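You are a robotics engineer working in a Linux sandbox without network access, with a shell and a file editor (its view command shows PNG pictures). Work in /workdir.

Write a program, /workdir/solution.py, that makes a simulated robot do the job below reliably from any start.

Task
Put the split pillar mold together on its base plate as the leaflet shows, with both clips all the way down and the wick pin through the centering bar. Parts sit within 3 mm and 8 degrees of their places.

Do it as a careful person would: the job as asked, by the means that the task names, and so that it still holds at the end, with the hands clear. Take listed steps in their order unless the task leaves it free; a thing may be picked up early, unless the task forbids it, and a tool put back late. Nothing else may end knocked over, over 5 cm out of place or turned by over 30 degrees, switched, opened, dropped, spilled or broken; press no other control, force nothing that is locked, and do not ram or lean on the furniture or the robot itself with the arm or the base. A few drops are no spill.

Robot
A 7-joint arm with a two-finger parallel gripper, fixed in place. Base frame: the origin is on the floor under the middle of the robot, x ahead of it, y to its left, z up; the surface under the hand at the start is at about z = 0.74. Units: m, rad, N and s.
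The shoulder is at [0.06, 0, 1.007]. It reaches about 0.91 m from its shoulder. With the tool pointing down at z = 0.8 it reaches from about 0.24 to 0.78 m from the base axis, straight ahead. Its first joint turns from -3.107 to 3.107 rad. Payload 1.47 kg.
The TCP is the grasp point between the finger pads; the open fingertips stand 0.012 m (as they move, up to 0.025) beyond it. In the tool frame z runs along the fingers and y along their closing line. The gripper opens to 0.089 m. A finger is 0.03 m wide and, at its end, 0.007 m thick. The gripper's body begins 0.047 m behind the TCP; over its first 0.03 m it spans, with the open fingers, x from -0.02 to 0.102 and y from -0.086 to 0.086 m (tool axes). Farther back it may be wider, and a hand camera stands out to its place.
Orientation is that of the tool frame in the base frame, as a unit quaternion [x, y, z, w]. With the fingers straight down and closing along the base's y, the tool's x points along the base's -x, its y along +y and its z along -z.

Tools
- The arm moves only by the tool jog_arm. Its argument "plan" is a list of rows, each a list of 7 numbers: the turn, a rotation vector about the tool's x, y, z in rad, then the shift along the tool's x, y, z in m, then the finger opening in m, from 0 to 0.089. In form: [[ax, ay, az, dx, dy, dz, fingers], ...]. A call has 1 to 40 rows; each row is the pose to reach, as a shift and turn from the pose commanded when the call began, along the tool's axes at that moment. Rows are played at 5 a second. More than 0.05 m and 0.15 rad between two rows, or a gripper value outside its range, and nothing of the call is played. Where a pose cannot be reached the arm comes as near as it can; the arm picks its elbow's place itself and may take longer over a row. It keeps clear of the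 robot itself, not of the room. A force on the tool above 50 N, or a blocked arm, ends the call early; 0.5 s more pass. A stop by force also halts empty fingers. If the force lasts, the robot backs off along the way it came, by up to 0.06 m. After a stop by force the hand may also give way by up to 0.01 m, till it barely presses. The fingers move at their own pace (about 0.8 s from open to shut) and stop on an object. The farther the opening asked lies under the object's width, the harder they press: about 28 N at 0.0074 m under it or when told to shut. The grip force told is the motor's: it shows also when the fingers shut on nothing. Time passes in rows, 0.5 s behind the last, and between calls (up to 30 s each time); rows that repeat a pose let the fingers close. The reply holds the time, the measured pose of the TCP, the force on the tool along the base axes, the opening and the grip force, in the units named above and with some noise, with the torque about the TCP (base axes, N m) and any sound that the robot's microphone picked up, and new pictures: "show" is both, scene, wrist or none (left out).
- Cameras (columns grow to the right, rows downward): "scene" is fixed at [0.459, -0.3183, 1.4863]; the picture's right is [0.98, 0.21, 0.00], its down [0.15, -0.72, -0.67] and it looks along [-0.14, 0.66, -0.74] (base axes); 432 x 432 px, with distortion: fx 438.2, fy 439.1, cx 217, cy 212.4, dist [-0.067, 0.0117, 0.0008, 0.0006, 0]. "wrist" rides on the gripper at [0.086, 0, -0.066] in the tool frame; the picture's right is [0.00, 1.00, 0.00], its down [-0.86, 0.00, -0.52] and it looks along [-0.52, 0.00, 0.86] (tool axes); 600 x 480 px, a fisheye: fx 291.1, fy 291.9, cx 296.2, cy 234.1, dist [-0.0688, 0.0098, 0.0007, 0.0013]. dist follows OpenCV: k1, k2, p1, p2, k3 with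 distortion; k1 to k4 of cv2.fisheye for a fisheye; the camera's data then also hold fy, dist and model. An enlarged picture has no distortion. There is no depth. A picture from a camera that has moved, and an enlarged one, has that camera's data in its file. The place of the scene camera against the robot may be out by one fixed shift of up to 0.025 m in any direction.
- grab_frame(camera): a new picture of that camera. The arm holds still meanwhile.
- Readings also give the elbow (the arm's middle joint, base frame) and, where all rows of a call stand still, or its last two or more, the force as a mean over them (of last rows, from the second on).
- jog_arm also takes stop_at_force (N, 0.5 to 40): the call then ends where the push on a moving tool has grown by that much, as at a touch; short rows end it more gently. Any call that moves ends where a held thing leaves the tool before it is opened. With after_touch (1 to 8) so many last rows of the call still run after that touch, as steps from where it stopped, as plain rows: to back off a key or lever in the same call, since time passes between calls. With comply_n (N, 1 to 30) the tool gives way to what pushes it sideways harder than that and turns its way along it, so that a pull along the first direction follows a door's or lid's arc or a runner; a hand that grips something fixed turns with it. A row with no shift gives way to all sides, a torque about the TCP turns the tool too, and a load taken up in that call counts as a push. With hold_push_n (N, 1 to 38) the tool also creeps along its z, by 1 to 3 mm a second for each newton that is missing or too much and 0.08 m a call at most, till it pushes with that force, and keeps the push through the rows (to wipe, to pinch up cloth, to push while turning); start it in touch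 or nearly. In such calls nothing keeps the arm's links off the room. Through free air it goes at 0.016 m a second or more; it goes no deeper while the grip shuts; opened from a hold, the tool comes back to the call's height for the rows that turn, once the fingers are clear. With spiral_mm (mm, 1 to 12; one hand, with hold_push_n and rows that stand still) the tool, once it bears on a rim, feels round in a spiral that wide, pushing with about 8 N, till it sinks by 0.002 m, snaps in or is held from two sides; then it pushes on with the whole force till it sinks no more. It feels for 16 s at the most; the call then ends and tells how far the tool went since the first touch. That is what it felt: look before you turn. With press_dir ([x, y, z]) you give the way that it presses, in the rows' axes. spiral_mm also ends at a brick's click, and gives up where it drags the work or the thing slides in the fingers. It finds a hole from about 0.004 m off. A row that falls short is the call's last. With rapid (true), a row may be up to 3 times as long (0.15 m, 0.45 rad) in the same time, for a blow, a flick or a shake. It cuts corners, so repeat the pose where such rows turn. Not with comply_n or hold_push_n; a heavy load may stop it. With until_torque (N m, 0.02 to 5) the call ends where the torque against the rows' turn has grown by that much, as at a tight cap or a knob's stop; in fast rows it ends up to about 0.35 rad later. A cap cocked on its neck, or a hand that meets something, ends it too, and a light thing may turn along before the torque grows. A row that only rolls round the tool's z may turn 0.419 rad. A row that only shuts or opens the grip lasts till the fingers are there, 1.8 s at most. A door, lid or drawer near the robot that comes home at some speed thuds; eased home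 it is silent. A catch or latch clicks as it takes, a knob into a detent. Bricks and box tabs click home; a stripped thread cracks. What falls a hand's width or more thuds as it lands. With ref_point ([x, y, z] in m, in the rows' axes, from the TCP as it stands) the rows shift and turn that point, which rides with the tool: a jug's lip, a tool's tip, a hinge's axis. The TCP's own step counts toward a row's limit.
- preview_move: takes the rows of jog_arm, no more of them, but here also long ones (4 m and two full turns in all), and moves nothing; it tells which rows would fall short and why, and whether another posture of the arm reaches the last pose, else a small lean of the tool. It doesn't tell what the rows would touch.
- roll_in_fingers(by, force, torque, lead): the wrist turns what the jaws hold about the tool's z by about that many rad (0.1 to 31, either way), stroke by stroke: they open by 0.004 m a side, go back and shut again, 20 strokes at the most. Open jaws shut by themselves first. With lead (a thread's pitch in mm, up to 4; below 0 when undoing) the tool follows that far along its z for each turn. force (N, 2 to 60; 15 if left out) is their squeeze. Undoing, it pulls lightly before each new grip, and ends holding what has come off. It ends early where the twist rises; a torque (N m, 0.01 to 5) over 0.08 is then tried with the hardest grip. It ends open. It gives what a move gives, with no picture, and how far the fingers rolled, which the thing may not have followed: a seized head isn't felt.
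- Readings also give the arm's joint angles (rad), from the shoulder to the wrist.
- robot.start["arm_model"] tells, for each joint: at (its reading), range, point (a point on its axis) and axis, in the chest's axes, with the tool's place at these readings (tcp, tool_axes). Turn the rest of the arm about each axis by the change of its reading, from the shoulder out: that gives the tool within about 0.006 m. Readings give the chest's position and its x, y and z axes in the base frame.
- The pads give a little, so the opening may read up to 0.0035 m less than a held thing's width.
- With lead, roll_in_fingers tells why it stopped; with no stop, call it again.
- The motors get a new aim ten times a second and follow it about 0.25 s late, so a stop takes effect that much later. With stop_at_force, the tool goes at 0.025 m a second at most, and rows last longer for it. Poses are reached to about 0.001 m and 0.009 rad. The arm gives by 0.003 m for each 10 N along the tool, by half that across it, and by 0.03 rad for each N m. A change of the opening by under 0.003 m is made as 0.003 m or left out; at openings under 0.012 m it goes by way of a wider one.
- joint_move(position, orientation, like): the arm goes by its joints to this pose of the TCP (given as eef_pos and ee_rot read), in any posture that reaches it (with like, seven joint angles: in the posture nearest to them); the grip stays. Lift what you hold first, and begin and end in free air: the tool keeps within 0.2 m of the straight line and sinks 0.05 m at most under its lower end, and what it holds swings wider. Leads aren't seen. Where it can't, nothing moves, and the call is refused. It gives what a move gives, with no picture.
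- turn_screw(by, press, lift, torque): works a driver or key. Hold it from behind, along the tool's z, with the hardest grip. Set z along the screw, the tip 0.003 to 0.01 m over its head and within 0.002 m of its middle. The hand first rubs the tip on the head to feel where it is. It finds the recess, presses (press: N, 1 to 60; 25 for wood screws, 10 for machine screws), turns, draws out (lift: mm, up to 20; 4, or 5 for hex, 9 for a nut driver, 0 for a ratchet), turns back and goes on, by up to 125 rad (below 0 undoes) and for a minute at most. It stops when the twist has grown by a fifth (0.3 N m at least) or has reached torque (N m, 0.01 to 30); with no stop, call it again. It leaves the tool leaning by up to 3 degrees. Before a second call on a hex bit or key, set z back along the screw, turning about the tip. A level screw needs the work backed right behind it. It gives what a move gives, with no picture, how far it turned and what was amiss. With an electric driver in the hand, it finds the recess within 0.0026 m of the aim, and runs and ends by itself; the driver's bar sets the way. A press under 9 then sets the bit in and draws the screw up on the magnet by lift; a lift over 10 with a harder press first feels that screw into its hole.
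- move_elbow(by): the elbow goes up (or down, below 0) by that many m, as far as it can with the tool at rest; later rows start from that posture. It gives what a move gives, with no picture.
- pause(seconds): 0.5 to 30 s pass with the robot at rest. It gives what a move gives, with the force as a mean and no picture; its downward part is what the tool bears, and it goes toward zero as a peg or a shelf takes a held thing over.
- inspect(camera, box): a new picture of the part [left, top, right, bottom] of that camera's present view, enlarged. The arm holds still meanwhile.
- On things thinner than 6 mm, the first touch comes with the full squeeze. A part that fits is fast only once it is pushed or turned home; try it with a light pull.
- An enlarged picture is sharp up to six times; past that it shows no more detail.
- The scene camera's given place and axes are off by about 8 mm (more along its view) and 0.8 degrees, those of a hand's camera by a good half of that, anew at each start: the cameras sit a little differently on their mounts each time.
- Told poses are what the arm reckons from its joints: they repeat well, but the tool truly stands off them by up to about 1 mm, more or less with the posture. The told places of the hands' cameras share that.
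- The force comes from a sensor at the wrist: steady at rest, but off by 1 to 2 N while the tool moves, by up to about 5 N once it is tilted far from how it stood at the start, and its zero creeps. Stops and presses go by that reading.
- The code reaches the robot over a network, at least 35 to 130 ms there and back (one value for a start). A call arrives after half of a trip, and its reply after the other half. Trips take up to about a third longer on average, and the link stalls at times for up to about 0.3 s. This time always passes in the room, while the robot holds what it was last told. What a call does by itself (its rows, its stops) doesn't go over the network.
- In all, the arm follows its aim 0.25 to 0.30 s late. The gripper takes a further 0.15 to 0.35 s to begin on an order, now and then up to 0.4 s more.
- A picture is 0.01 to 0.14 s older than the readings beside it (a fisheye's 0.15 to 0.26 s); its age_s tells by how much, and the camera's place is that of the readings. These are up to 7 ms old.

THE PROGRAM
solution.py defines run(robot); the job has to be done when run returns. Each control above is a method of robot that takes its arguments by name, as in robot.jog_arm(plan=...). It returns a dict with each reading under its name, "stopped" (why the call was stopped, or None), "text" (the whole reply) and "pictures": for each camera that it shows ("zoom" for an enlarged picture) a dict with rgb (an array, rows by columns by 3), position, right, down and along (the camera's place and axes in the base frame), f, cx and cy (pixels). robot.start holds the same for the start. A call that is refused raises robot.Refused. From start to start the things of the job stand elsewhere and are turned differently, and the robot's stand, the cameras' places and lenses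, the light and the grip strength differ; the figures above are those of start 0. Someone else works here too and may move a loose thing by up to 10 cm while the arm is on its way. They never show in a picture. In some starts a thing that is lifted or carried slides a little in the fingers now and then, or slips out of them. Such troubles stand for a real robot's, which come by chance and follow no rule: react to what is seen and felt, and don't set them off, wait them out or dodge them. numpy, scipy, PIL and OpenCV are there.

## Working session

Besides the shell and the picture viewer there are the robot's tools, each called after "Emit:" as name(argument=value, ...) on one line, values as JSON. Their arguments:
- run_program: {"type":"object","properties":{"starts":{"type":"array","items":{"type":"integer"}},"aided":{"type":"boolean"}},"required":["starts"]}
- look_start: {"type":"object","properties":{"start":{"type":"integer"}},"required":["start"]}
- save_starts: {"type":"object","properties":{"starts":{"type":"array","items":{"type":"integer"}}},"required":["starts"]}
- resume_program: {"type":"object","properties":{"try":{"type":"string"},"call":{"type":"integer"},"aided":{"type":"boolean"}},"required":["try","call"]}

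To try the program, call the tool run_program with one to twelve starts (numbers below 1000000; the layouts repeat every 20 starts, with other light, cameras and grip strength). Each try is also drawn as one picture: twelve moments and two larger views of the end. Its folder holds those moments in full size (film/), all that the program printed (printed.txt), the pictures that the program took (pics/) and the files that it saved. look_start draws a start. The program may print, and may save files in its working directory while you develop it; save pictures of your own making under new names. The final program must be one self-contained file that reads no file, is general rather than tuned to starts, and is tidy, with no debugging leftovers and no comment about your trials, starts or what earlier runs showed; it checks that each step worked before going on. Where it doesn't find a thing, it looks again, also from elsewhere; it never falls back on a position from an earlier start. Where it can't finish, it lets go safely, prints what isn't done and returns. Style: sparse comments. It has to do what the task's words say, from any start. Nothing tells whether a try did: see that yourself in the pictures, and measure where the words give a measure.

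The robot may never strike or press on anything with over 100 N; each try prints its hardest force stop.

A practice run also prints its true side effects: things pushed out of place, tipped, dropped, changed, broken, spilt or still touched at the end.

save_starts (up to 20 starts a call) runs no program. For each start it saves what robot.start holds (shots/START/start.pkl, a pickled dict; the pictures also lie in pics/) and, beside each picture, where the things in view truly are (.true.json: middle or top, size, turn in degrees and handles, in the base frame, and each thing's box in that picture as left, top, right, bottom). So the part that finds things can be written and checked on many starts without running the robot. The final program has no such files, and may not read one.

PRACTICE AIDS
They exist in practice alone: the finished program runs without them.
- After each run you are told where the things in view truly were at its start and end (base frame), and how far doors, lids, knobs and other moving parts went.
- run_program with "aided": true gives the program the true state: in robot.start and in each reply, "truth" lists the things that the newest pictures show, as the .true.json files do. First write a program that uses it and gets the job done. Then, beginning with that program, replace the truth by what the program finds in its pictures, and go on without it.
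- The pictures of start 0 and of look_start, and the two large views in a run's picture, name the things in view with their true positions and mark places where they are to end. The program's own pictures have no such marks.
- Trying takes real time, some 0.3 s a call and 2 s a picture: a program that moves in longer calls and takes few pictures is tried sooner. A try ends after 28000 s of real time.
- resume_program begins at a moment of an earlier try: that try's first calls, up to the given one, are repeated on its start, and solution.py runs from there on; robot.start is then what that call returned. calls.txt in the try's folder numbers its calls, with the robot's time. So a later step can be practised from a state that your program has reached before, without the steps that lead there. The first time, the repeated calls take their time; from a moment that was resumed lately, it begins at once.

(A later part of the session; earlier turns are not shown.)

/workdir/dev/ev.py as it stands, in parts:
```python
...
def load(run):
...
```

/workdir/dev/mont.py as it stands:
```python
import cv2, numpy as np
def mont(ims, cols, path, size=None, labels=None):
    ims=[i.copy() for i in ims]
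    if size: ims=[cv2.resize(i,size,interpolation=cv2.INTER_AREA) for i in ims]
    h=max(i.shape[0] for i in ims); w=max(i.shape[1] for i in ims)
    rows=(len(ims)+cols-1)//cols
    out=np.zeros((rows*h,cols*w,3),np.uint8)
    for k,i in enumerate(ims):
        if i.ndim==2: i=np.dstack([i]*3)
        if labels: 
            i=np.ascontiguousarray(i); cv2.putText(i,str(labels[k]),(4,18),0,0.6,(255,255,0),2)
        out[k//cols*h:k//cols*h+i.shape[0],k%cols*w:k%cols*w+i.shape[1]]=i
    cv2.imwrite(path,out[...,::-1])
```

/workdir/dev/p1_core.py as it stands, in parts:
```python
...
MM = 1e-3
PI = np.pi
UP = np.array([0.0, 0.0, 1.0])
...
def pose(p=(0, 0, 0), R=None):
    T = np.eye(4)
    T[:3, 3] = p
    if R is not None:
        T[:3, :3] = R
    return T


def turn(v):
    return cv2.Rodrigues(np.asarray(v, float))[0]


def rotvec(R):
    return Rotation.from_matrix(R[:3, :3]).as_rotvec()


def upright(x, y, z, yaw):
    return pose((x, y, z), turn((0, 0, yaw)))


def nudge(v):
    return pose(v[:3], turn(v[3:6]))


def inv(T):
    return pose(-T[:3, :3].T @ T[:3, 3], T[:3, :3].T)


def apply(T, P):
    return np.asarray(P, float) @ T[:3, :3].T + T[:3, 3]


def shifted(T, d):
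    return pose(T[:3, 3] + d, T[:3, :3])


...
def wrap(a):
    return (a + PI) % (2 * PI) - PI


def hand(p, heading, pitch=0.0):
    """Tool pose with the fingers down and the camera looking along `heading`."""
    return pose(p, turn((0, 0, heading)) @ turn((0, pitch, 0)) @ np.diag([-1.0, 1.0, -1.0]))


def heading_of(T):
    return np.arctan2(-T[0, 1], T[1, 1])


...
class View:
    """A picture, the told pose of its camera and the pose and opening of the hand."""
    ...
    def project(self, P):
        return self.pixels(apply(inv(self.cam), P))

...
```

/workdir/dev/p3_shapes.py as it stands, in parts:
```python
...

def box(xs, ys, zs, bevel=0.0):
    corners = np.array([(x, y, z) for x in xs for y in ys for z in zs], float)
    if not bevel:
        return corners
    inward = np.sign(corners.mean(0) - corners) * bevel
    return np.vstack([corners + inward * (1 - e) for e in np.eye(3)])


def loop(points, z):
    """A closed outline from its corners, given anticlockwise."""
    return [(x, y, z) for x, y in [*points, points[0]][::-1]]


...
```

View /workdir/runs/009_start5/film.png

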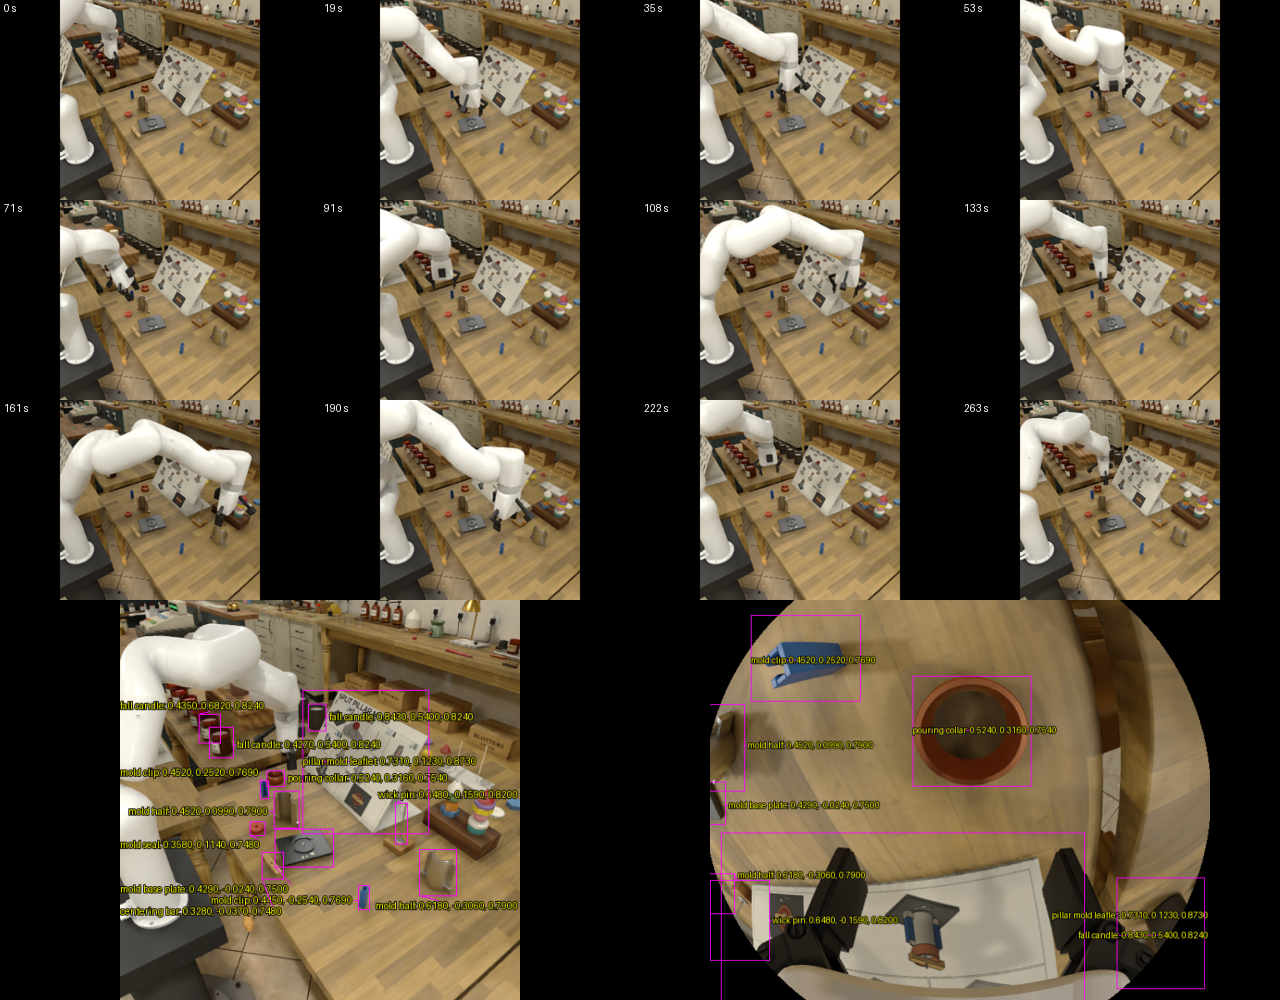

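```bash
cd /workdir/dev; cat > p4_arm.py <<'E'


# ---------------------------------------------------------------- the arm

OPEN = 0.089


class GiveUp(Exception):
    pass


class Chain:
    """The arm's kinematics."""
    SPARE = np.array([0.15, 0.15, 0.15, 0.3, 0.15, 0.15, 0.2])

    def __init__(self, start):
        model = start['arm_model']
        chest = pose(start['chest position'], np.transpose(start['chest axes']))
        self.rest = np.array(model['at'])
        self.axes = np.array(model['axis']) @ chest[:3, :3].T
        self.axes /= np.linalg.norm(self.axes, axis=1, keepdims=True)
        self.points = apply(chest, model['point'])
        self.tool = chest @ pose(model['tcp'], Rotation.from_matrix(np.transpose(model['tool_axes'])).as_matrix())
        self.low, self.high = np.transpose(model['range']) + [self.SPARE, -self.SPARE]
        self.shoulder = self.points[0]

    def azimuth(self, p):
        return np.arctan2(p[1] - self.shoulder[1], p[0] - self.shoulder[0])

    def radius(self, p):
        return np.hypot(p[0] - self.shoulder[0], p[1] - self.shoulder[1])

    def around(self, azimuth, radius, z):
        return np.r_[self.shoulder[:2] + radius * np.array([np.cos(azimuth), np.sin(azimuth)]), z]

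    def forward(self, q):
        T = np.eye(4)
        axes, points = np.zeros((2, 7, 3))
        for i in range(7):
            axes[i], points[i] = T[:3, :3] @ self.axes[i], apply(T, self.points[i])
            R = turn(self.axes[i] * (q[i] - self.rest[i]))
            T = T @ pose(self.points[i] - R @ self.points[i], R)
        T = T @ self.tool
        return T, np.hstack([np.cross(axes, T[:3, 3] - points), 0.2 * axes]).T

    def solve(self, T, seed=None):
        """Joint angles for a tool pose, with the elbow up and room to every limit, or None."""
        if seed is None:
            az = self.azimuth(T[:3, 3])
            seed = np.array([az, 0.1, 0, 1.7, 0, 1.3, wrap(az - heading_of(T) - PI)])
        q = np.clip(seed, self.low, self.high)
        even = np.diag([0, 0, 1, 0, 1, 0, 0]) * 1e-5 + np.eye(7) * 1e-7
        for _ in range(40):
            X, J = self.forward(q)
            miss = np.r_[T[:3, 3] - X[:3, 3], 0.2 * cv2.Rodrigues(T[:3, :3] @ X[:3, :3].T)[0][:, 0]]
            A, b = J.T @ J + even, J.T @ miss - even @ q
            dq = np.linalg.solve(A, b)
            stuck = ((q <= self.low) & (dq < 0)) | ((q >= self.high) & (dq > 0))
            dq = np.linalg.solve(A + np.diag(stuck * 1e3), b)
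            q = np.clip(q + dq * min(1, 0.3 / (np.abs(dq).max() + 1e-9)), self.low, self.high)
            if np.abs(dq).max() < 2e-3:
                break
        return q if np.linalg.norm(miss) < 1.5 * MM else None
E
python3 - <<'E'
from common import *
s=pickle.load(open('../shots/0/start.pkl','rb')); c=Chain(s)
print([pickle.load(open(f'../shots/{k}/start.pkl','rb'))['chest position'][2] for k in range(20)])
t=time.time()
for pitch in (0,0.2,0.35,0.5):
    out=[]
    for z in (0.77,0.8,0.85,0.9,0.95,1.0,1.05,1.1):
        rs=[r for r in np.arange(0.6,0.86,0.005) if c.solve(hand(c.around(0,r,z),PI,pitch)) is not None]
        out.append(max(rs) if rs else 0)
    print(pitch, np.array(out), hand((0,0,0),PI,pitch)[:3,2])
print(time.time()-t)
for r in (0.27,0.35,0.5,0.65,0.7):
  for z in (0.8,1.0):
    for d in (0,0.1,0.2,0.3):
        q=c.solve(hand(c.around(0,r,z),d+1e-3)); print(r,z,d,None if q is None else q.round(2))
E
```

```text
[1.0068, 1.0068, 1.007, 1.0069, 1.0069, 1.0071, 1.007, 1.0072, 1.0069, 1.0068, 1.007, 1.0069, 1.0069, 1.0068, 1.007, 1.0072, 1.0069, 1.0071, 1.0072, 1.007]
0 [0.72  0.72  0.715 0.71  0.695 0.675 0.655 0.63 ] [ 0.  0. -1.]
0.2 [0.77  0.77  0.765 0.76  0.75  0.735 0.71  0.685] [ 0.199 -0.    -0.98 ]
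0.35 [0.805 0.805 0.8   0.795 0.785 0.77  0.755 0.73 ] [ 0.343 -0.    -0.939]
0.5 [0.83  0.83  0.83  0.83  0.82  0.81  0.795 0.775] [ 0.479 -0.    -0.878]
6.1403632164001465
0.27 0.8 0 [-1.06 -0.78  1.24  2.86  1.01  0.9   2.43]
0.27 0.8 0.1 [-1.06 -0.78  1.24  2.86  1.01  0.9   2.33]
0.27 0.8 0.2 [-1.06 -0.78  1.24  2.86  1.01  0.9   2.23]
0.27 0.8 0.3 [-1.06 -0.78  1.24  2.86  1.01  0.9   2.13]
0.27 1.0 0 [-0.5  -0.8   0.38  2.55  0.27  1.36  2.85]
0.27 1.0 0.1 [-0.33 -0.76  0.25  2.56  0.18  1.33  2.85]
0.27 1.0 0.2 [-0.15 -0.74  0.12  2.56  0.08  1.32  2.85]
0.27 1.0 0.3 [-0.02 -0.73  0.01  2.56  0.01  1.31  2.83]
0.35 0.8 0 None
0.35 0.8 0.1 [-1.08 -0.14  1.12  2.67  0.25  0.55  2.85]
0.35 0.8 0.2 [-0.69 -0.09  0.71  2.67  0.11  0.53  2.85]
0.35 0.8 0.3 [-0.   -0.06  0.    2.67  0.    0.53  2.84]
0.35 1.0 0 None
0.35 1.0 0.1 [-0.5  -0.48  0.43  2.35  0.2   1.23  2.85]
0.35 1.0 0.2 [-0.24 -0.44  0.21  2.36  0.09  1.21  2.85]
0.35 1.0 0.3 [-0.01 -0.43  0.01  2.36  0.    1.21  2.84]
0.5 0.8 0 [ 0.65  0.44 -0.67  2.1   0.41  0.73  2.85]
0.5 0.8 0.1 [ 0.45  0.39 -0.46  2.11  0.26  0.7   2.85]
0.5 0.8 0.2 [ 0.22  0.35 -0.22  2.12  0.12  0.68  2.85]
0.5 0.8 0.3 [ 0.01  0.35 -0.01  2.12  0.    0.68  2.84]
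0.5 1.0 0 [ 1.25  0.37 -1.43  1.83  0.39  1.28  2.85]
0.5 1.0 0.1 [ 1.17  0.25 -1.28  1.84  0.25  1.24  2.85]
0.5 1.0 0.2 [ 0.87  0.13 -0.92  1.85  0.11  1.22  2.85]
0.5 1.0 0.3 [ 0.    0.08 -0.    1.85  0.    1.21  2.84]
0.65 0.8 0 [ 0.42  0.91 -0.62  1.34  0.55  1.07  2.85]
0.65 0.8 0.1 [ 0.28  0.84 -0.4   1.35  0.35  1.01  2.85]
0.65 0.8 0.2 [ 0.13  0.81 -0.18  1.36  0.16  0.99  2.85]
0.65 0.8 0.3 [ 0.01  0.8  -0.01  1.36  0.01  0.98  2.84]
0.65 1.0 0 [ 0.46  0.87 -1.    0.94  0.7   1.61  2.85]
0.65 1.0 0.1 [ 0.33  0.76 -0.65  0.96  0.43  1.53  2.85]
0.65 1.0 0.2 [ 0.16  0.7  -0.3   0.97  0.19  1.49  2.85]
0.65 1.0 0.3 [ 0.    0.68 -0.01  0.98  0.    1.48  2.84]
0.7 0.8 0 [ 0.36  1.19 -0.83  0.91  0.79  1.31  2.85]
0.7 0.8 0.1 [ 0.24  1.09 -0.51  0.93  0.48  1.22  2.85]
0.7 0.8 0.2 [ 0.11  1.05 -0.23  0.94  0.21  1.18  2.85]
0.7 0.8 0.3 [ 0.    1.04 -0.01  0.94  0.01  1.16  2.84]
0.7 1.0 0 None
0.7 1.0 0.1 None
0.7 1.0 0.2 None
0.7 1.0 0.3 None
```

```bash
cd /workdir/dev; python3 - <<'E'
s=open('p4_arm.py').read()
s=s[:s.index('    def solve(self, T, seed=None):')]
s=s.replace("SPARE = np.array([0.15, 0.15, 0.15, 0.3, 0.15, 0.15, 0.2])","SPARE = np.array([0.15, 0.15, 0.15, 0.35, 0.15, 0.15, 0.15])")
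s+='''    def solve(self, T):
        """Joint angles for a tool pose, with the elbow up and room to every limit, or None."""
        az = self.azimuth(T[:3, 3])
        roll = wrap(az - heading_of(T) - PI)
        q = self.refine(T, np.array([az, 0.1, 0, 1.7, 0, 1.3, roll]))
        if q is None and abs(roll) > 2.6:
            s = -np.sign(roll)
            q = self.refine(T, np.array([az + 1.2 * s, -0.6, -0.9 * s, 2.1, -0.5 * s, 1.4, -2.5 * s]))
        return q

    def refine(self, T, seed):
        q = np.clip(seed, self.low, self.high)
        even = np.diag([0, 0, 1, 0, 1, 0, 0]) * 1e-5 + np.eye(7) * 1e-7
        for _ in range(40):
            X, J = self.forward(q)
            miss = np.r_[T[:3, 3] - X[:3, 3], 0.2 * cv2.Rodrigues(T[:3, :3] @ X[:3, :3].T)[0][:, 0]]
            A, b = J.T @ J + even, J.T @ miss - even @ q
            dq = np.linalg.solve(A, b)
            stuck = ((q <= self.low) & (dq < 0)) | ((q >= self.high) & (dq > 0))
            dq = np.linalg.solve(A + np.diag(stuck * 1e3), b)
            q = np.clip(q + dq * min(1, 0.3 / (np.abs(dq).max() + 1e-9)), self.low, self.high)
            if np.abs(dq).max() < 2e-3:
                break
        return q if np.linalg.norm(miss) < 1.5 * MM else None


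class Arm:
    """Moves the hand and takes pictures. `aim` is the pose that was last commanded."""

    def __init__(self, robot):
        self.robot, self.now = robot, robot.start
        self.chain = Chain(robot.start)
        self.aim, self.grip = self.tool, OPEN
        self.lens = View(robot.start['pictures']['wrist'])
        self.mount = inv(self.tool) @ self.lens.told

    @property
    def tool(self):
        return pose(self.now['eef_pos'], Rotation.from_quat(self.now['ee_rot']).as_matrix())

    @property
    def opening(self):
        return self.now['opening']

    def move(self, T=None, grip=None, step=0.04, hold=1, **options):
        """Goes straight to T. Returns whether the move ran to its end."""
        T = self.aim if T is None else T
        self.grip = self.grip if grip is None else float(grip)
        D = inv(self.aim) @ T
        v = np.r_[rotvec(D), D[:3, 3]]
        n = int(np.clip(np.ceil(max(np.linalg.norm(v[3:]) / step, np.linalg.norm(v[:3]) / 0.12)), 1, 40 - hold))
        rows = [[*map(float, v * min(k, n) / n), self.grip] for k in range(1, n + hold + 1)]
        self.now = self.robot.jog_arm(plan=rows, **options)
        way = T[:3, 3] - self.aim[:3, 3]
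        if self.now['stopped'] and np.linalg.norm(way) > 1e-6:
            part = np.clip((self.tool[:3, 3] - self.aim[:3, 3]) @ way / (way @ way), 0, 1)
            T = self.aim @ nudge(np.r_[v[3:], v[:3]] * part)
        self.aim = T
        if np.linalg.norm(self.tool[:3, 3] - T[:3, 3]) > 0.012:
            self.aim = self.tool
            return False
        return not self.now['stopped']

    def jump(self, T, q):
        self.now = self.robot.joint_move(position=[float(c) for c in T[:3, 3]], like=[float(c) for c in q],
                                         orientation=[float(c) for c in Rotation.from_matrix(T[:3, :3]).as_quat()])
        self.aim = self.tool if self.now['stopped'] else T
        return not self.now['stopped']

    def travel(self, T):
        """Goes through free air to T, close to the straight line. Returns whether it arrived."""
        goal = self.chain.solve(T)
        if goal is None:
            return False
        begin, here = np.array(self.now['joint angles']), self.tool[:3, 3]
        n = int(np.ceil(max(np.abs((goal - begin) / [0.7, 0.7, 0.7, 1.0, 1.0, 1.0, 3.0]).max(), 1e-3)))
        for k in range(1, n):
            q = begin + (goal - begin) * k / n
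            W = self.chain.forward(q)[0]
            p = here + (T[:3, 3] - here) * k / n
            p = self.chain.around(self.chain.azimuth(p), max(self.chain.radius(p), 0.28), p[2])
            better = self.chain.refine(pose(p, W[:3, :3]), q)
            try:
                if not (self.jump(W, q) if better is None else self.jump(pose(p, W[:3, :3]), better)):
                    return False
            except self.robot.Refused:
                continue
        try:
            return self.jump(T, goal)
        except self.robot.Refused:
            return False

    def look(self, points, margin=0.01):
        """An enlarged picture from the hand of the region round these points."""
        self.lens.cam = self.tool @ self.mount
        points = np.atleast_2d(points)
        uv = self.lens.project(np.vstack([points + d * margin for d in (*np.eye(3), *-np.eye(3))]))
        size = np.clip(np.ptp(uv, axis=0).max(), 90, 420)
        corner = np.clip((uv.min(0) + uv.max(0) - size) / 2, 0, np.array([self.lens.w, self.lens.h]) - size)
        reply = self.robot.inspect(camera='wrist', box=[int(c) for c in (*corner, *(corner + size))])
        view = View(reply['pictures']['zoom'], self.tool, self.opening)
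        view.cam = self.lens.cam
        return view
'''
open('p4_arm.py','w').write(s)
E
cat > t_survey.py <<'E'
import pickle
np.set_printoptions(precision=2, suppress=True, linewidth=170)
def run(robot):
    a = Arm(robot); c = a.chain; log = []
    things = list(robot.start['truth'])
    pic = robot.start['pictures']['scene']; p = np.array(pic['position']); d = np.array(pic['along'])
    mid = c.azimuth(p + d*(0.74-p[2])/d[2])
    a.move(shifted(a.aim, UP*max(0, 1.06-a.aim[2,3])))
    az = mid + np.radians([-48,-24,0,24,48])
    if c.azimuth(a.aim[:3,3]) > mid: az = az[::-1]
    def rec(tag, v): log.append(dict(tag=tag, v=dict(v.__dict__)))
    for z in az:
        ok = a.travel(hand(c.around(z, 0.46, 1.06), z+PI, 0.54)); a.move()
        if not ok: print('fail survey', a.now['stopped'])
        for r in (0.36, 0.64):
            rec('survey', a.look(c.around(z, r, 0.77), 0.17))
    t = [t for t in things if t['name'] == 'mold base plate'][0]
    P = upright(*t['centre'][:2], 0.74, np.radians(t['yaw'])); corners = apply(P, box((-65,65),(-50,50),(13,))*MM)
    az = c.azimuth(P[:3,3]); C = P[:3,3]+UP*0.013
    for q, z, pitch in ((0, 0.95, 0.3), (1.2, 0.95, -0.3), (2.4, 0.95, 0), (-2.4, 0.95, 0.3), (-1.2, 0.95, 0), (0, 0.95, -0.3)):
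        H = hand((0, 0, 0), az+PI+q, pitch)
        ok = a.travel(shifted(H, C-H[:3, 2]*(z-C[2])/np.cos(pitch))); a.move()
        if not ok: print('fail calib', q, a.now['stopped']); continue
        rec('calib', a.look(corners))
    print(a.now['clock'])
    pickle.dump(dict(log=log, things=things, mount=a.mount), open('log.pkl', 'wb'))
E
cat p1_core.py p4_arm.py > ../solution.py; python3 - <<'E'
s=open('/workdir/dev/p3_shapes.py').read()
open('/workdir/solution.py','a').write(s[s.index('def box('):s.index('def loop(')]+open('/workdir/dev/t_survey.py').read())
E
python3 - <<'E'
from common import *
s=pickle.load(open('../shots/0/start.pkl','rb')); c=Chain(s)
for r in (0.27,0.35,0.42,0.5,0.6,0.65):
  for z in (0.8,0.9,1.0):
    for d in (-0.001,0.001,0.1):
        q=c.solve(hand(c.around(0,r,z),d)); print(r,z,d,None if q is None else q.round(2), end=' ')
    print()
E
```

```text
0.27 0.8 -0.001 [ 1.26 -1.43 -1.4   2.81 -1.36  1.5  -2.21] 0.27 0.8 0.001 [-1.26 -1.44  1.4   2.81  1.36  1.51  2.21] 0.27 0.8 0.1 [-1.26 -1.44  1.4   2.81  1.36  1.51  2.11] 
0.27 0.9 -0.001 [ 0.38 -0.69 -0.38  2.8  -0.28  1.02 -2.9 ] 0.27 0.9 0.001 [-0.39 -0.69  0.38  2.8   0.28  1.02  2.9 ] 0.27 0.9 0.1 [-0.23 -0.66  0.23  2.8   0.16  0.99  2.9 ] 
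0.27 1.0 -0.001 [ 0.41 -0.78 -0.31  2.56 -0.22  1.34 -2.9 ] 0.27 1.0 0.001 [-0.41 -0.78  0.32  2.56  0.23  1.34  2.9 ] 0.27 1.0 0.1 [-0.24 -0.75  0.19  2.56  0.13  1.32  2.9 ] 
0.35 0.8 -0.001 [ 1.18 -0.18 -1.23  2.67 -0.32  0.56 -2.9 ] 0.35 0.8 0.001 [-1.18 -0.18  1.23  2.67  0.32  0.56  2.9 ] 0.35 0.8 0.1 [-0.94 -0.11  0.96  2.67  0.18  0.54  2.9 ] 
0.35 0.9 -0.001 [ 0.66 -0.39 -0.64  2.56 -0.29  0.93 -2.9 ] 0.35 0.9 0.001 [-0.66 -0.39  0.64  2.56  0.29  0.93  2.9 ] 0.35 0.9 0.1 [-0.42 -0.34  0.41  2.56  0.17  0.9   2.9 ] 
0.35 1.0 -0.001 [ 0.62 -0.5  -0.52  2.35 -0.26  1.24 -2.9 ] 0.35 1.0 0.001 [-0.62 -0.5   0.52  2.35  0.26  1.24  2.9 ] 0.35 1.0 0.1 [-0.38 -0.45  0.32  2.36  0.15  1.22  2.9 ] 
0.42 0.8 -0.001 [-0.94  0.23  0.92  2.42 -0.32  0.61 -2.9 ] 0.42 0.8 0.001 [ 0.94  0.23 -0.92  2.42  0.32  0.61  2.9 ] 0.42 0.8 0.1 [ 0.66  0.17 -0.65  2.42  0.18  0.59  2.9 ] 
0.42 0.9 -0.001 [ 1.28 -0.25 -1.25  2.32 -0.3   0.92 -2.9 ] 0.42 0.9 0.001 [-1.28 -0.25  1.25  2.32  0.3   0.92  2.9 ] 0.42 0.9 0.1 [-1.06 -0.16  1.04  2.33  0.18  0.9   2.9 ] 
0.42 1.0 -0.001 [ 1.04 -0.33 -0.93  2.14 -0.28  1.22 -2.9 ] 0.42 1.0 0.001 [-1.04 -0.33  0.93  2.14  0.28  1.22  2.9 ] 0.42 1.0 0.1 [-0.74 -0.24  0.68  2.14  0.16  1.2   2.9 ] 
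0.5 0.8 -0.001 [-0.55  0.41  0.57  2.11 -0.33  0.71 -2.9 ] 0.5 0.8 0.001 [ 0.55  0.41 -0.57  2.11  0.33  0.71  2.9 ] 0.5 0.8 0.1 [ 0.34  0.37 -0.35  2.11  0.19  0.69  2.9 ] 
0.5 0.9 -0.001 [-0.95  0.32  1.02  2.02 -0.33  0.98 -2.9 ] 0.5 0.9 0.001 [ 0.95  0.32 -1.03  2.02  0.33  0.98  2.9 ] 0.5 0.9 0.1 [ 0.69  0.23 -0.73  2.03  0.19  0.95  2.9 ] 
0.5 1.0 -0.001 [-1.22  0.31  1.37  1.84 -0.32  1.26 -2.9 ] 0.5 1.0 0.001 [ 1.22  0.31 -1.37  1.84  0.32  1.26  2.9 ] 0.5 1.0 0.1 [ 1.07  0.19 -1.15  1.84  0.18  1.23  2.9 ] 
0.6 0.8 -0.001 [-0.39  0.69  0.48  1.65 -0.38  0.9  -2.9 ] 0.6 0.8 0.001 [ 0.39  0.69 -0.48  1.65  0.38  0.9   2.9 ] 0.6 0.8 0.1 [ 0.23  0.65 -0.28  1.65  0.22  0.87  2.9 ] 
0.6 0.9 -0.001 [-0.51  0.59  0.66  1.55 -0.39  1.13 -2.9 ] 0.6 0.9 0.001 [ 0.51  0.59 -0.66  1.55  0.39  1.13  2.9 ] 0.6 0.9 0.1 [ 0.32  0.53 -0.4   1.56  0.22  1.1   2.9 ] 
0.6 1.0 -0.001 [-0.57  0.57  0.82  1.34 -0.41  1.4  -2.9 ] 0.6 1.0 0.001 [ 0.57  0.57 -0.82  1.34  0.41  1.4   2.9 ] 0.6 1.0 0.1 [ 0.37  0.49 -0.51  1.35  0.23  1.36  2.9 ] 
0.65 0.8 -0.001 [-0.35  0.87  0.51  1.35 -0.45  1.04 -2.9 ] 0.65 0.8 0.001 [ 0.35  0.87 -0.51  1.35  0.45  1.04  2.9 ] 0.65 0.8 0.1 [ 0.21  0.82 -0.29  1.36  0.25  1.    2.9 ] 
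0.65 0.9 -0.001 [-0.41  0.79  0.65  1.24 -0.47  1.26 -2.9 ] 0.65 0.9 0.001 [ 0.41  0.79 -0.65  1.24  0.47  1.26  2.9 ] 0.65 0.9 0.1 [ 0.25  0.72 -0.38  1.25  0.27  1.22  2.9 ] 
0.65 1.0 -0.001 [-0.4   0.81  0.82  0.95 -0.56  1.56 -2.9 ] 0.65 1.0 0.001 [ 0.4   0.81 -0.82  0.95  0.56  1.57  2.9 ] 0.65 1.0 0.1 [ 0.25  0.73 -0.48  0.97  0.31  1.51  2.9 ] 
```

Emit:
run_program(starts=[0,1,2,3,4,5,6,7,8,9], aided=true)

```text
start 0: the program ran to its end; ended at 47 s after 41 calls; force stops 0; side effects: none; picture: runs/010_start0/film.png
truly, at the start (base frame, m): mold base plate middle [0.394, 0.378, 0.75], turned -147.0 degrees; mold seal middle [0.195, 0.315, 0.748], turned -1.0 degrees; wick pin middle [0.597, 0.264, 0.82], turned -56.0 degrees; mold half middle [0.24, 0.456, 0.79], turned -23.0 degrees; mold half middle [0.546, 0.179, 0.79], turned 87.0 degrees; mold clip middle [0.349, 0.194, 0.769], turned -90.0 degrees; mold clip middle [0.178, 0.495, 0.769], turned 143.0 degrees; pouring collar middle [0.119, 0.563, 0.754], turned 176.0 degrees; centering bar middle [0.626, 0.057, 0.748], turned -110.0 degrees; fall candle middle [-0.045, 0.719, 0.824], turned -41.0 degrees; pillar mold leaflet middle [0.468, 0.639, 0.873], turned -44.0 degrees
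truly, at the end (base frame, m): mold base plate middle [0.394, 0.378, 0.75], turned -147.0 degrees; mold seal middle [0.195, 0.315, 0.748], turned -1.0 degrees; wick pin middle [0.597, 0.264, 0.82], turned -56.0 degrees; mold half middle [0.24, 0.456, 0.79], turned -23.0 degrees; mold half middle [0.546, 0.179, 0.79], turned 87.0 degrees; mold clip middle [0.349, 0.194, 0.769], turned -90.0 degrees; mold clip middle [0.178, 0.495, 0.769], turned 143.0 degrees; pouring collar middle [0.119, 0.563, 0.754], turned 176.0 degrees; centering bar middle [0.626, 0.057, 0.748], turned -110.0 degrees; pillar mold leaflet middle [0.468, 0.639, 0.873], turned -44.0 degrees; wick pin holder middle [0.597, 0.264, 0.751], turned -56.0 degrees; sample candle pair middle [0.771, 0.46, 0.834], turned 135.0 degrees
47.2

start 1: the program ran to its end; ended at 45 s after 41 calls; force stops 0; side effects: none; picture: runs/010_start1/film.png
truly, at the start (base frame, m): mold base plate middle [0.395, 0.257, 0.75], turned -140.0 degrees; mold seal middle [0.269, 0.424, 0.748], turned 81.0 degrees; wick pin middle [0.605, 0.349, 0.82], turned -41.0 degrees; mold half middle [0.352, 0.385, 0.79], turned -42.0 degrees; mold half middle [0.658, 0.151, 0.79], turned 141.0 degrees; mold clip middle [0.355, 0.163, 0.769], turned -25.0 degrees; mold clip middle [0.254, 0.542, 0.769], turned 137.0 degrees; pouring collar middle [0.219, 0.612, 0.754], turned -125.0 degrees; centering bar middle [0.532, 0.111, 0.748], turned -7.0 degrees; wick pin holder middle [0.605, 0.349, 0.751], turned -41.0 degrees
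truly, at the end (base frame, m): mold base plate middle [0.395, 0.257, 0.75], turned -140.0 degrees; mold seal middle [0.269, 0.424, 0.748], turned 81.0 degrees; wick pin middle [0.605, 0.349, 0.82], turned -41.0 degrees; mold half middle [0.352, 0.385, 0.79], turned -42.0 degrees; mold half middle [0.658, 0.151, 0.79], turned 141.0 degrees; mold clip middle [0.355, 0.163, 0.769], turned -25.0 degrees; mold clip middle [0.254, 0.542, 0.769], turned 137.0 degrees; pouring collar middle [0.219, 0.612, 0.754], turned -125.0 degrees; centering bar middle [0.532, 0.111, 0.748], turned -7.0 degrees; wick pin holder middle [0.605, 0.349, 0.751], turned -41.0 degrees; pillar mold leaflet middle [0.475, 0.634, 0.873], turned -51.0 degrees; sample candle pair middle [0.771, 0.46, 0.834], turned 135.0 degrees
45.1

start 2: the program ran to its end; ended at 45 s after 43 calls; force stops 0; side effects: none; picture: runs/010_start2/film.png
truly, at the start (base frame, m): mold base plate middle [0.373, 0.152, 0.75], turned 150.0 degrees; mold seal middle [0.581, 0.039, 0.748], turned -47.0 degrees; wick pin middle [0.488, -0.034, 0.82], turned -115.0 degrees; mold half middle [0.498, 0.262, 0.79], turned -94.0 degrees; mold half middle [0.463, -0.267, 0.79], turned 95.0 degrees; mold clip middle [0.435, -0.109, 0.769], turned -75.0 degrees; mold clip middle [0.307, 0.32, 0.769], turned 98.0 degrees; pouring collar middle [0.514, 0.166, 0.754], turned -119.0 degrees; centering bar middle [0.393, 0.003, 0.748], turned 51.0 degrees; wick pin holder middle [0.488, -0.034, 0.751], turned -115.0 degrees
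truly, at the end (base frame, m): mold base plate middle [0.373, 0.152, 0.75], turned 150.0 degrees; mold seal middle [0.581, 0.039, 0.748], turned -47.0 degrees; wick pin middle [0.488, -0.034, 0.82], turned -115.0 degrees; mold half middle [0.498, 0.262, 0.79], turned -94.0 degrees; mold half middle [0.463, -0.267, 0.79], turned 95.0 degrees; mold clip middle [0.435, -0.109, 0.769], turned -75.0 degrees; mold clip middle [0.307, 0.32, 0.769], turned 98.0 degrees; pouring collar middle [0.514, 0.166, 0.754], turned -119.0 degrees; centering bar middle [0.393, 0.003, 0.748], turned 51.0 degrees; wick pin holder middle [0.488, -0.034, 0.751], turned -115.0 degrees; pillar mold leaflet middle [0.746, 0.263, 0.873], turned -89.0 degrees
fail calib 0 None
44.7

start 3: the program ran to its end; ended at 47 s after 42 calls; force stops 0; side effects: none; picture: runs/010_start3/film.png
truly, at the start (base frame, m): mold base plate middle [0.369, 0.425, 0.75], turned -20.0 degrees; mold seal middle [0.131, 0.482, 0.748], turned 176.0 degrees; wick pin middle [0.587, 0.472, 0.82], turned -81.0 degrees; mold half middle [0.277, 0.618, 0.79], turned -71.0 degrees; mold half middle [0.636, 0.253, 0.79], turned 116.0 degrees; mold clip middle [0.42, 0.257, 0.769], turned -53.0 degrees; mold clip middle [0.223, 0.556, 0.769], turned -168.0 degrees; pouring collar middle [0.112, 0.619, 0.754], turned 8.0 degrees; centering bar middle [0.482, 0.318, 0.748], turned 130.0 degrees
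truly, at the end (base frame, m): mold base plate middle [0.369, 0.425, 0.75], turned -20.0 degrees; mold seal middle [0.131, 0.482, 0.748], turned 176.0 degrees; wick pin middle [0.587, 0.472, 0.82], turned -81.0 degrees; mold half middle [0.277, 0.618, 0.79], turned -71.0 degrees; mold half middle [0.636, 0.253, 0.79], turned 116.0 degrees; mold clip middle [0.42, 0.257, 0.769], turned -53.0 degrees; mold clip middle [0.223, 0.556, 0.769], turned -168.0 degrees; pouring collar middle [0.112, 0.619, 0.754], turned 8.0 degrees; centering bar middle [0.482, 0.318, 0.748], turned 130.0 degrees; wick pin holder middle [0.587, 0.472, 0.751], turned -81.0 degrees; pillar mold leaflet middle [0.457, 0.738, 0.873], turned -36.0 degrees; sample candle pair middle [0.771, 0.53, 0.834], turned 135.0 degrees
47.2

start 4: the program ran to its end; ended at 41 s after 41 calls; force stops 0; side effects: none; picture: runs/010_start4/film.png
truly, at the start (base frame, m): mold base plate middle [0.341, 0.288, 0.75], turned 105.0 degrees; mold seal middle [0.24, 0.641, 0.748], turned -163.0 degrees; wick pin middle [0.463, 0.416, 0.82], turned -79.0 degrees; mold half middle [0.263, 0.432, 0.79], turned 1.0 degrees; mold half middle [0.658, 0.229, 0.79], turned 115.0 degrees; mold clip middle [0.483, 0.269, 0.769], turned -63.0 degrees; mold clip middle [0.182, 0.466, 0.769], turned 123.0 degrees; pouring collar middle [0.115, 0.418, 0.754], turned -124.0 degrees; centering bar middle [0.502, 0.049, 0.748], turned 177.0 degrees; fall candle middle [-0.08, 0.754, 0.824], turned -41.0 degrees; wick pin holder middle [0.463, 0.416, 0.751], turned -79.0 degrees
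truly, at the end (base frame, m): mold base plate middle [0.341, 0.288, 0.75], turned 105.0 degrees; mold seal middle [0.24, 0.641, 0.748], turned -163.0 degrees; wick pin middle [0.463, 0.416, 0.82], turned -79.0 degrees; mold half middle [0.263, 0.432, 0.79], turned 1.0 degrees; mold half middle [0.658, 0.229, 0.79], turned 115.0 degrees; mold clip middle [0.483, 0.269, 0.769], turned -63.0 degrees; mold clip middle [0.182, 0.466, 0.769], turned 123.0 degrees; pouring collar middle [0.115, 0.418, 0.754], turned -124.0 degrees; centering bar middle [0.502, 0.049, 0.748], turned 177.0 degrees; wick pin holder middle [0.463, 0.416, 0.751], turned -79.0 degrees; sample candle pair middle [0.735, 0.495, 0.834], turned 135.0 degrees; pillar mold leaflet middle [0.492, 0.738, 0.873], turned -53.0 degrees
41.4

start 5: the program ran to its end; ended at 45 s after 42 calls; force stops 0; side effects: none; picture: runs/010_start5/film.png
truly, at the start (base frame, m): mold base plate middle [0.429, -0.024, 0.75], turned -14.0 degrees; mold seal middle [0.358, 0.114, 0.748], turned -131.0 degrees; wick pin middle [0.648, -0.159, 0.82], turned -86.0 degrees; mold half middle [0.452, 0.099, 0.79], turned -62.0 degrees; mold half middle [0.618, -0.306, 0.79], turned 99.0 degrees; mold clip middle [0.445, -0.254, 0.769], turned -66.0 degrees; mold clip middle [0.452, 0.252, 0.769], turned 89.0 degrees; pouring collar middle [0.569, 0.291, 0.754], turned 10.0 degrees; centering bar middle [0.328, -0.037, 0.748], turned 90.0 degrees; fall candle middle [0.427, 0.54, 0.824], turned -86.0 degrees; pillar mold leaflet middle [0.731, 0.123, 0.873], turned -94.0 degrees; fall candle middle [0.435, 0.682, 0.824], turned -83.0 degrees
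truly, at the end (base frame, m): mold base plate middle [0.429, -0.024, 0.75], turned -14.0 degrees; mold seal middle [0.358, 0.114, 0.748], turned -131.0 degrees; wick pin middle [0.648, -0.159, 0.82], turned -86.0 degrees; mold half middle [0.452, 0.099, 0.79], turned -62.0 degrees; mold half middle [0.618, -0.306, 0.79], turned 99.0 degrees; mold clip middle [0.445, -0.254, 0.769], turned -66.0 degrees; mold clip middle [0.452, 0.252, 0.769], turned 89.0 degrees; pouring collar middle [0.569, 0.291, 0.754], turned 10.0 degrees; centering bar middle [0.328, -0.037, 0.748], turned 90.0 degrees; wick pin holder middle [0.648, -0.159, 0.751], turned -86.0 degrees; pillar mold leaflet middle [0.731, 0.123, 0.873], turned -94.0 degrees; sample candle pair middle [0.82, -0.22, 0.834], turned 90.0 degrees
44.9

start 6: the program ran to its end; ended at 46 s after 42 calls; force stops 0; side effects: none; picture: runs/010_start6/film.png
truly, at the start (base frame, m): mold base plate middle [0.214, 0.46, 0.75], turned -47.0 degrees; mold seal middle [0.176, 0.327, 0.748], turned 68.0 degrees; wick pin middle [0.426, 0.31, 0.82], turned -22.0 degrees; mold half middle [0.344, 0.509, 0.79], turned -40.0 degrees; mold half middle [0.618, 0.222, 0.79], turned 118.0 degrees; mold clip middle [0.275, 0.26, 0.769], turned -71.0 degrees; mold clip middle [0.162, 0.605, 0.769], turned 170.0 degrees; pouring collar middle [0.305, 0.372, 0.754], turned 7.0 degrees; centering bar middle [0.52, 0.263, 0.748], turned -130.0 degrees; pillar mold leaflet middle [0.433, 0.657, 0.873], turned -45.0 degrees; wick pin holder middle [0.426, 0.31, 0.751], turned -22.0 degrees
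truly, at the end (base frame, m): mold base plate middle [0.214, 0.46, 0.75], turned -47.0 degrees; mold seal middle [0.176, 0.327, 0.748], turned 68.0 degrees; wick pin middle [0.426, 0.31, 0.82], turned -22.0 degrees; mold half middle [0.344, 0.509, 0.79], turned -40.0 degrees; mold half middle [0.618, 0.222, 0.79], turned 118.0 degrees; mold clip middle [0.275, 0.26, 0.769], turned -71.0 degrees; mold clip middle [0.162, 0.605, 0.769], turned 170.0 degrees; pouring collar middle [0.305, 0.372, 0.754], turned 7.0 degrees; centering bar middle [0.52, 0.263, 0.748], turned -130.0 degrees; pillar mold leaflet middle [0.433, 0.657, 0.873], turned -45.0 degrees; wick pin holder middle [0.426, 0.31, 0.751], turned -22.0 degrees; fall candle middle [-0.08, 0.754, 0.824], turned -41.0 degrees
46.3

start 7: the program ran to its end; ended at 41 s after 41 calls; force stops 0; side effects: none; picture: runs/010_start7/film.png
truly, at the start (base frame, m): mold base plate middle [0.192, 0.425, 0.75], turned -147.0 degrees; mold seal middle [0.318, 0.532, 0.748], turned 74.0 degrees; wick pin middle [0.5, 0.453, 0.82], turned -25.0 degrees; mold half middle [0.181, 0.603, 0.79], turned -32.0 degrees; mold half middle [0.6, 0.237, 0.79], turned 156.0 degrees; mold clip middle [0.481, 0.352, 0.769], turned -43.0 degrees; mold clip middle [0.176, 0.541, 0.769], turned 124.0 degrees; pouring collar middle [0.436, 0.525, 0.754], turned -144.0 degrees; centering bar middle [0.536, 0.13, 0.748], turned 154.0 degrees
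truly, at the end (base frame, m): mold base plate middle [0.192, 0.425, 0.75], turned -147.0 degrees; mold seal middle [0.318, 0.532, 0.748], turned 74.0 degrees; wick pin middle [0.5, 0.453, 0.82], turned -25.0 degrees; mold half middle [0.181, 0.603, 0.79], turned -32.0 degrees; mold half middle [0.6, 0.237, 0.79], turned 156.0 degrees; mold clip middle [0.481, 0.352, 0.769], turned -43.0 degrees; mold clip middle [0.176, 0.541, 0.769], turned 124.0 degrees; pouring collar middle [0.436, 0.525, 0.754], turned -144.0 degrees; centering bar middle [0.536, 0.13, 0.748], turned 154.0 degrees; wick pin holder middle [0.5, 0.453, 0.751], turned -25.0 degrees; pillar mold leaflet middle [0.466, 0.761, 0.873], turned -40.0 degrees
41.3

start 8: the program ran to its end; ended at 53 s after 44 calls; force stops 0; side effects: none; picture: runs/010_start8/film.png
truly, at the start (base frame, m): mold base plate middle [0.521, 0.025, 0.75], turned -85.0 degrees; mold seal middle [0.398, 0.057, 0.748], turned -110.0 degrees; wick pin middle [0.655, -0.079, 0.82], turned -111.0 degrees; mold half middle [0.488, 0.213, 0.79], turned -43.0 degrees; mold half middle [0.488, -0.131, 0.79], turned 82.0 degrees; mold clip middle [0.404, -0.088, 0.769], turned -70.0 degrees; mold clip middle [0.523, 0.276, 0.769], turned 115.0 degrees; pouring collar middle [0.409, 0.344, 0.754], turned 73.0 degrees; centering bar middle [0.709, -0.177, 0.748], turned 33.0 degrees; wick pin holder middle [0.655, -0.079, 0.751], turned -111.0 degrees
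truly, at the end (base frame, m): mold base plate middle [0.521, 0.025, 0.75], turned -85.0 degrees; mold seal middle [0.398, 0.057, 0.748], turned -110.0 degrees; wick pin middle [0.655, -0.079, 0.82], turned -111.0 degrees; mold half middle [0.488, 0.213, 0.79], turned -43.0 degrees; mold half middle [0.488, -0.131, 0.79], turned 82.0 degrees; mold clip middle [0.404, -0.088, 0.769], turned -70.0 degrees; mold clip middle [0.523, 0.276, 0.769], turned 115.0 degrees; pouring collar middle [0.409, 0.344, 0.754], turned 73.0 degrees; centering bar middle [0.709, -0.177, 0.748], turned 33.0 degrees; wick pin holder middle [0.655, -0.079, 0.751], turned -111.0 degrees; pillar mold leaflet middle [0.818, 0.192, 0.873], turned -87.0 degrees; sample candle pair middle [0.82, -0.17, 0.834], turned 90.0 degrees
52.8

start 9: the program ran to its end; ended at 42 s after 38 calls; force stops 0; side effects: none; picture: runs/010_start9/film.png
truly, at the start (base frame, m): mold base plate middle [0.611, -0.309, 0.75], turned -94.0 degrees; mold seal middle [0.45, 0.142, 0.748], turned 79.0 degrees; wick pin middle [0.56, -0.132, 0.82], turned -91.0 degrees; mold half middle [0.521, 0.102, 0.79], turned -109.0 degrees; mold half middle [0.501, -0.255, 0.79], turned 64.0 degrees; mold clip middle [0.419, -0.046, 0.769], turned -93.0 degrees; mold clip middle [0.326, 0.264, 0.769], turned 81.0 degrees; pouring collar middle [0.569, 0.239, 0.754], turned -88.0 degrees; centering bar middle [0.419, -0.369, 0.748], turned 14.0 degrees
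truly, at the end (base frame, m): mold base plate middle [0.611, -0.309, 0.75], turned -94.0 degrees; mold seal middle [0.45, 0.142, 0.748], turned 79.0 degrees; wick pin middle [0.56, -0.132, 0.82], turned -91.0 degrees; mold half middle [0.521, 0.102, 0.79], turned -109.0 degrees; mold half middle [0.501, -0.255, 0.79], turned 64.0 degrees; mold clip middle [0.419, -0.046, 0.769], turned -93.0 degrees; mold clip middle [0.326, 0.264, 0.769], turned 81.0 degrees; pouring collar middle [0.569, 0.239, 0.754], turned -88.0 degrees; centering bar middle [0.419, -0.369, 0.748], turned 14.0 degrees; wick pin holder middle [0.56, -0.132, 0.751], turned -91.0 degrees; sample candle pair middle [0.82, -0.17, 0.834], turned 90.0 degrees; carousel leaflet middle [0.86, -0.572, 0.873], turned 0.0 degrees; orange wax cube middle [0.995, -0.286, 0.753], turned 102.0 degrees
fail calib -2.4 None
fail calib 0 None
42.0
```

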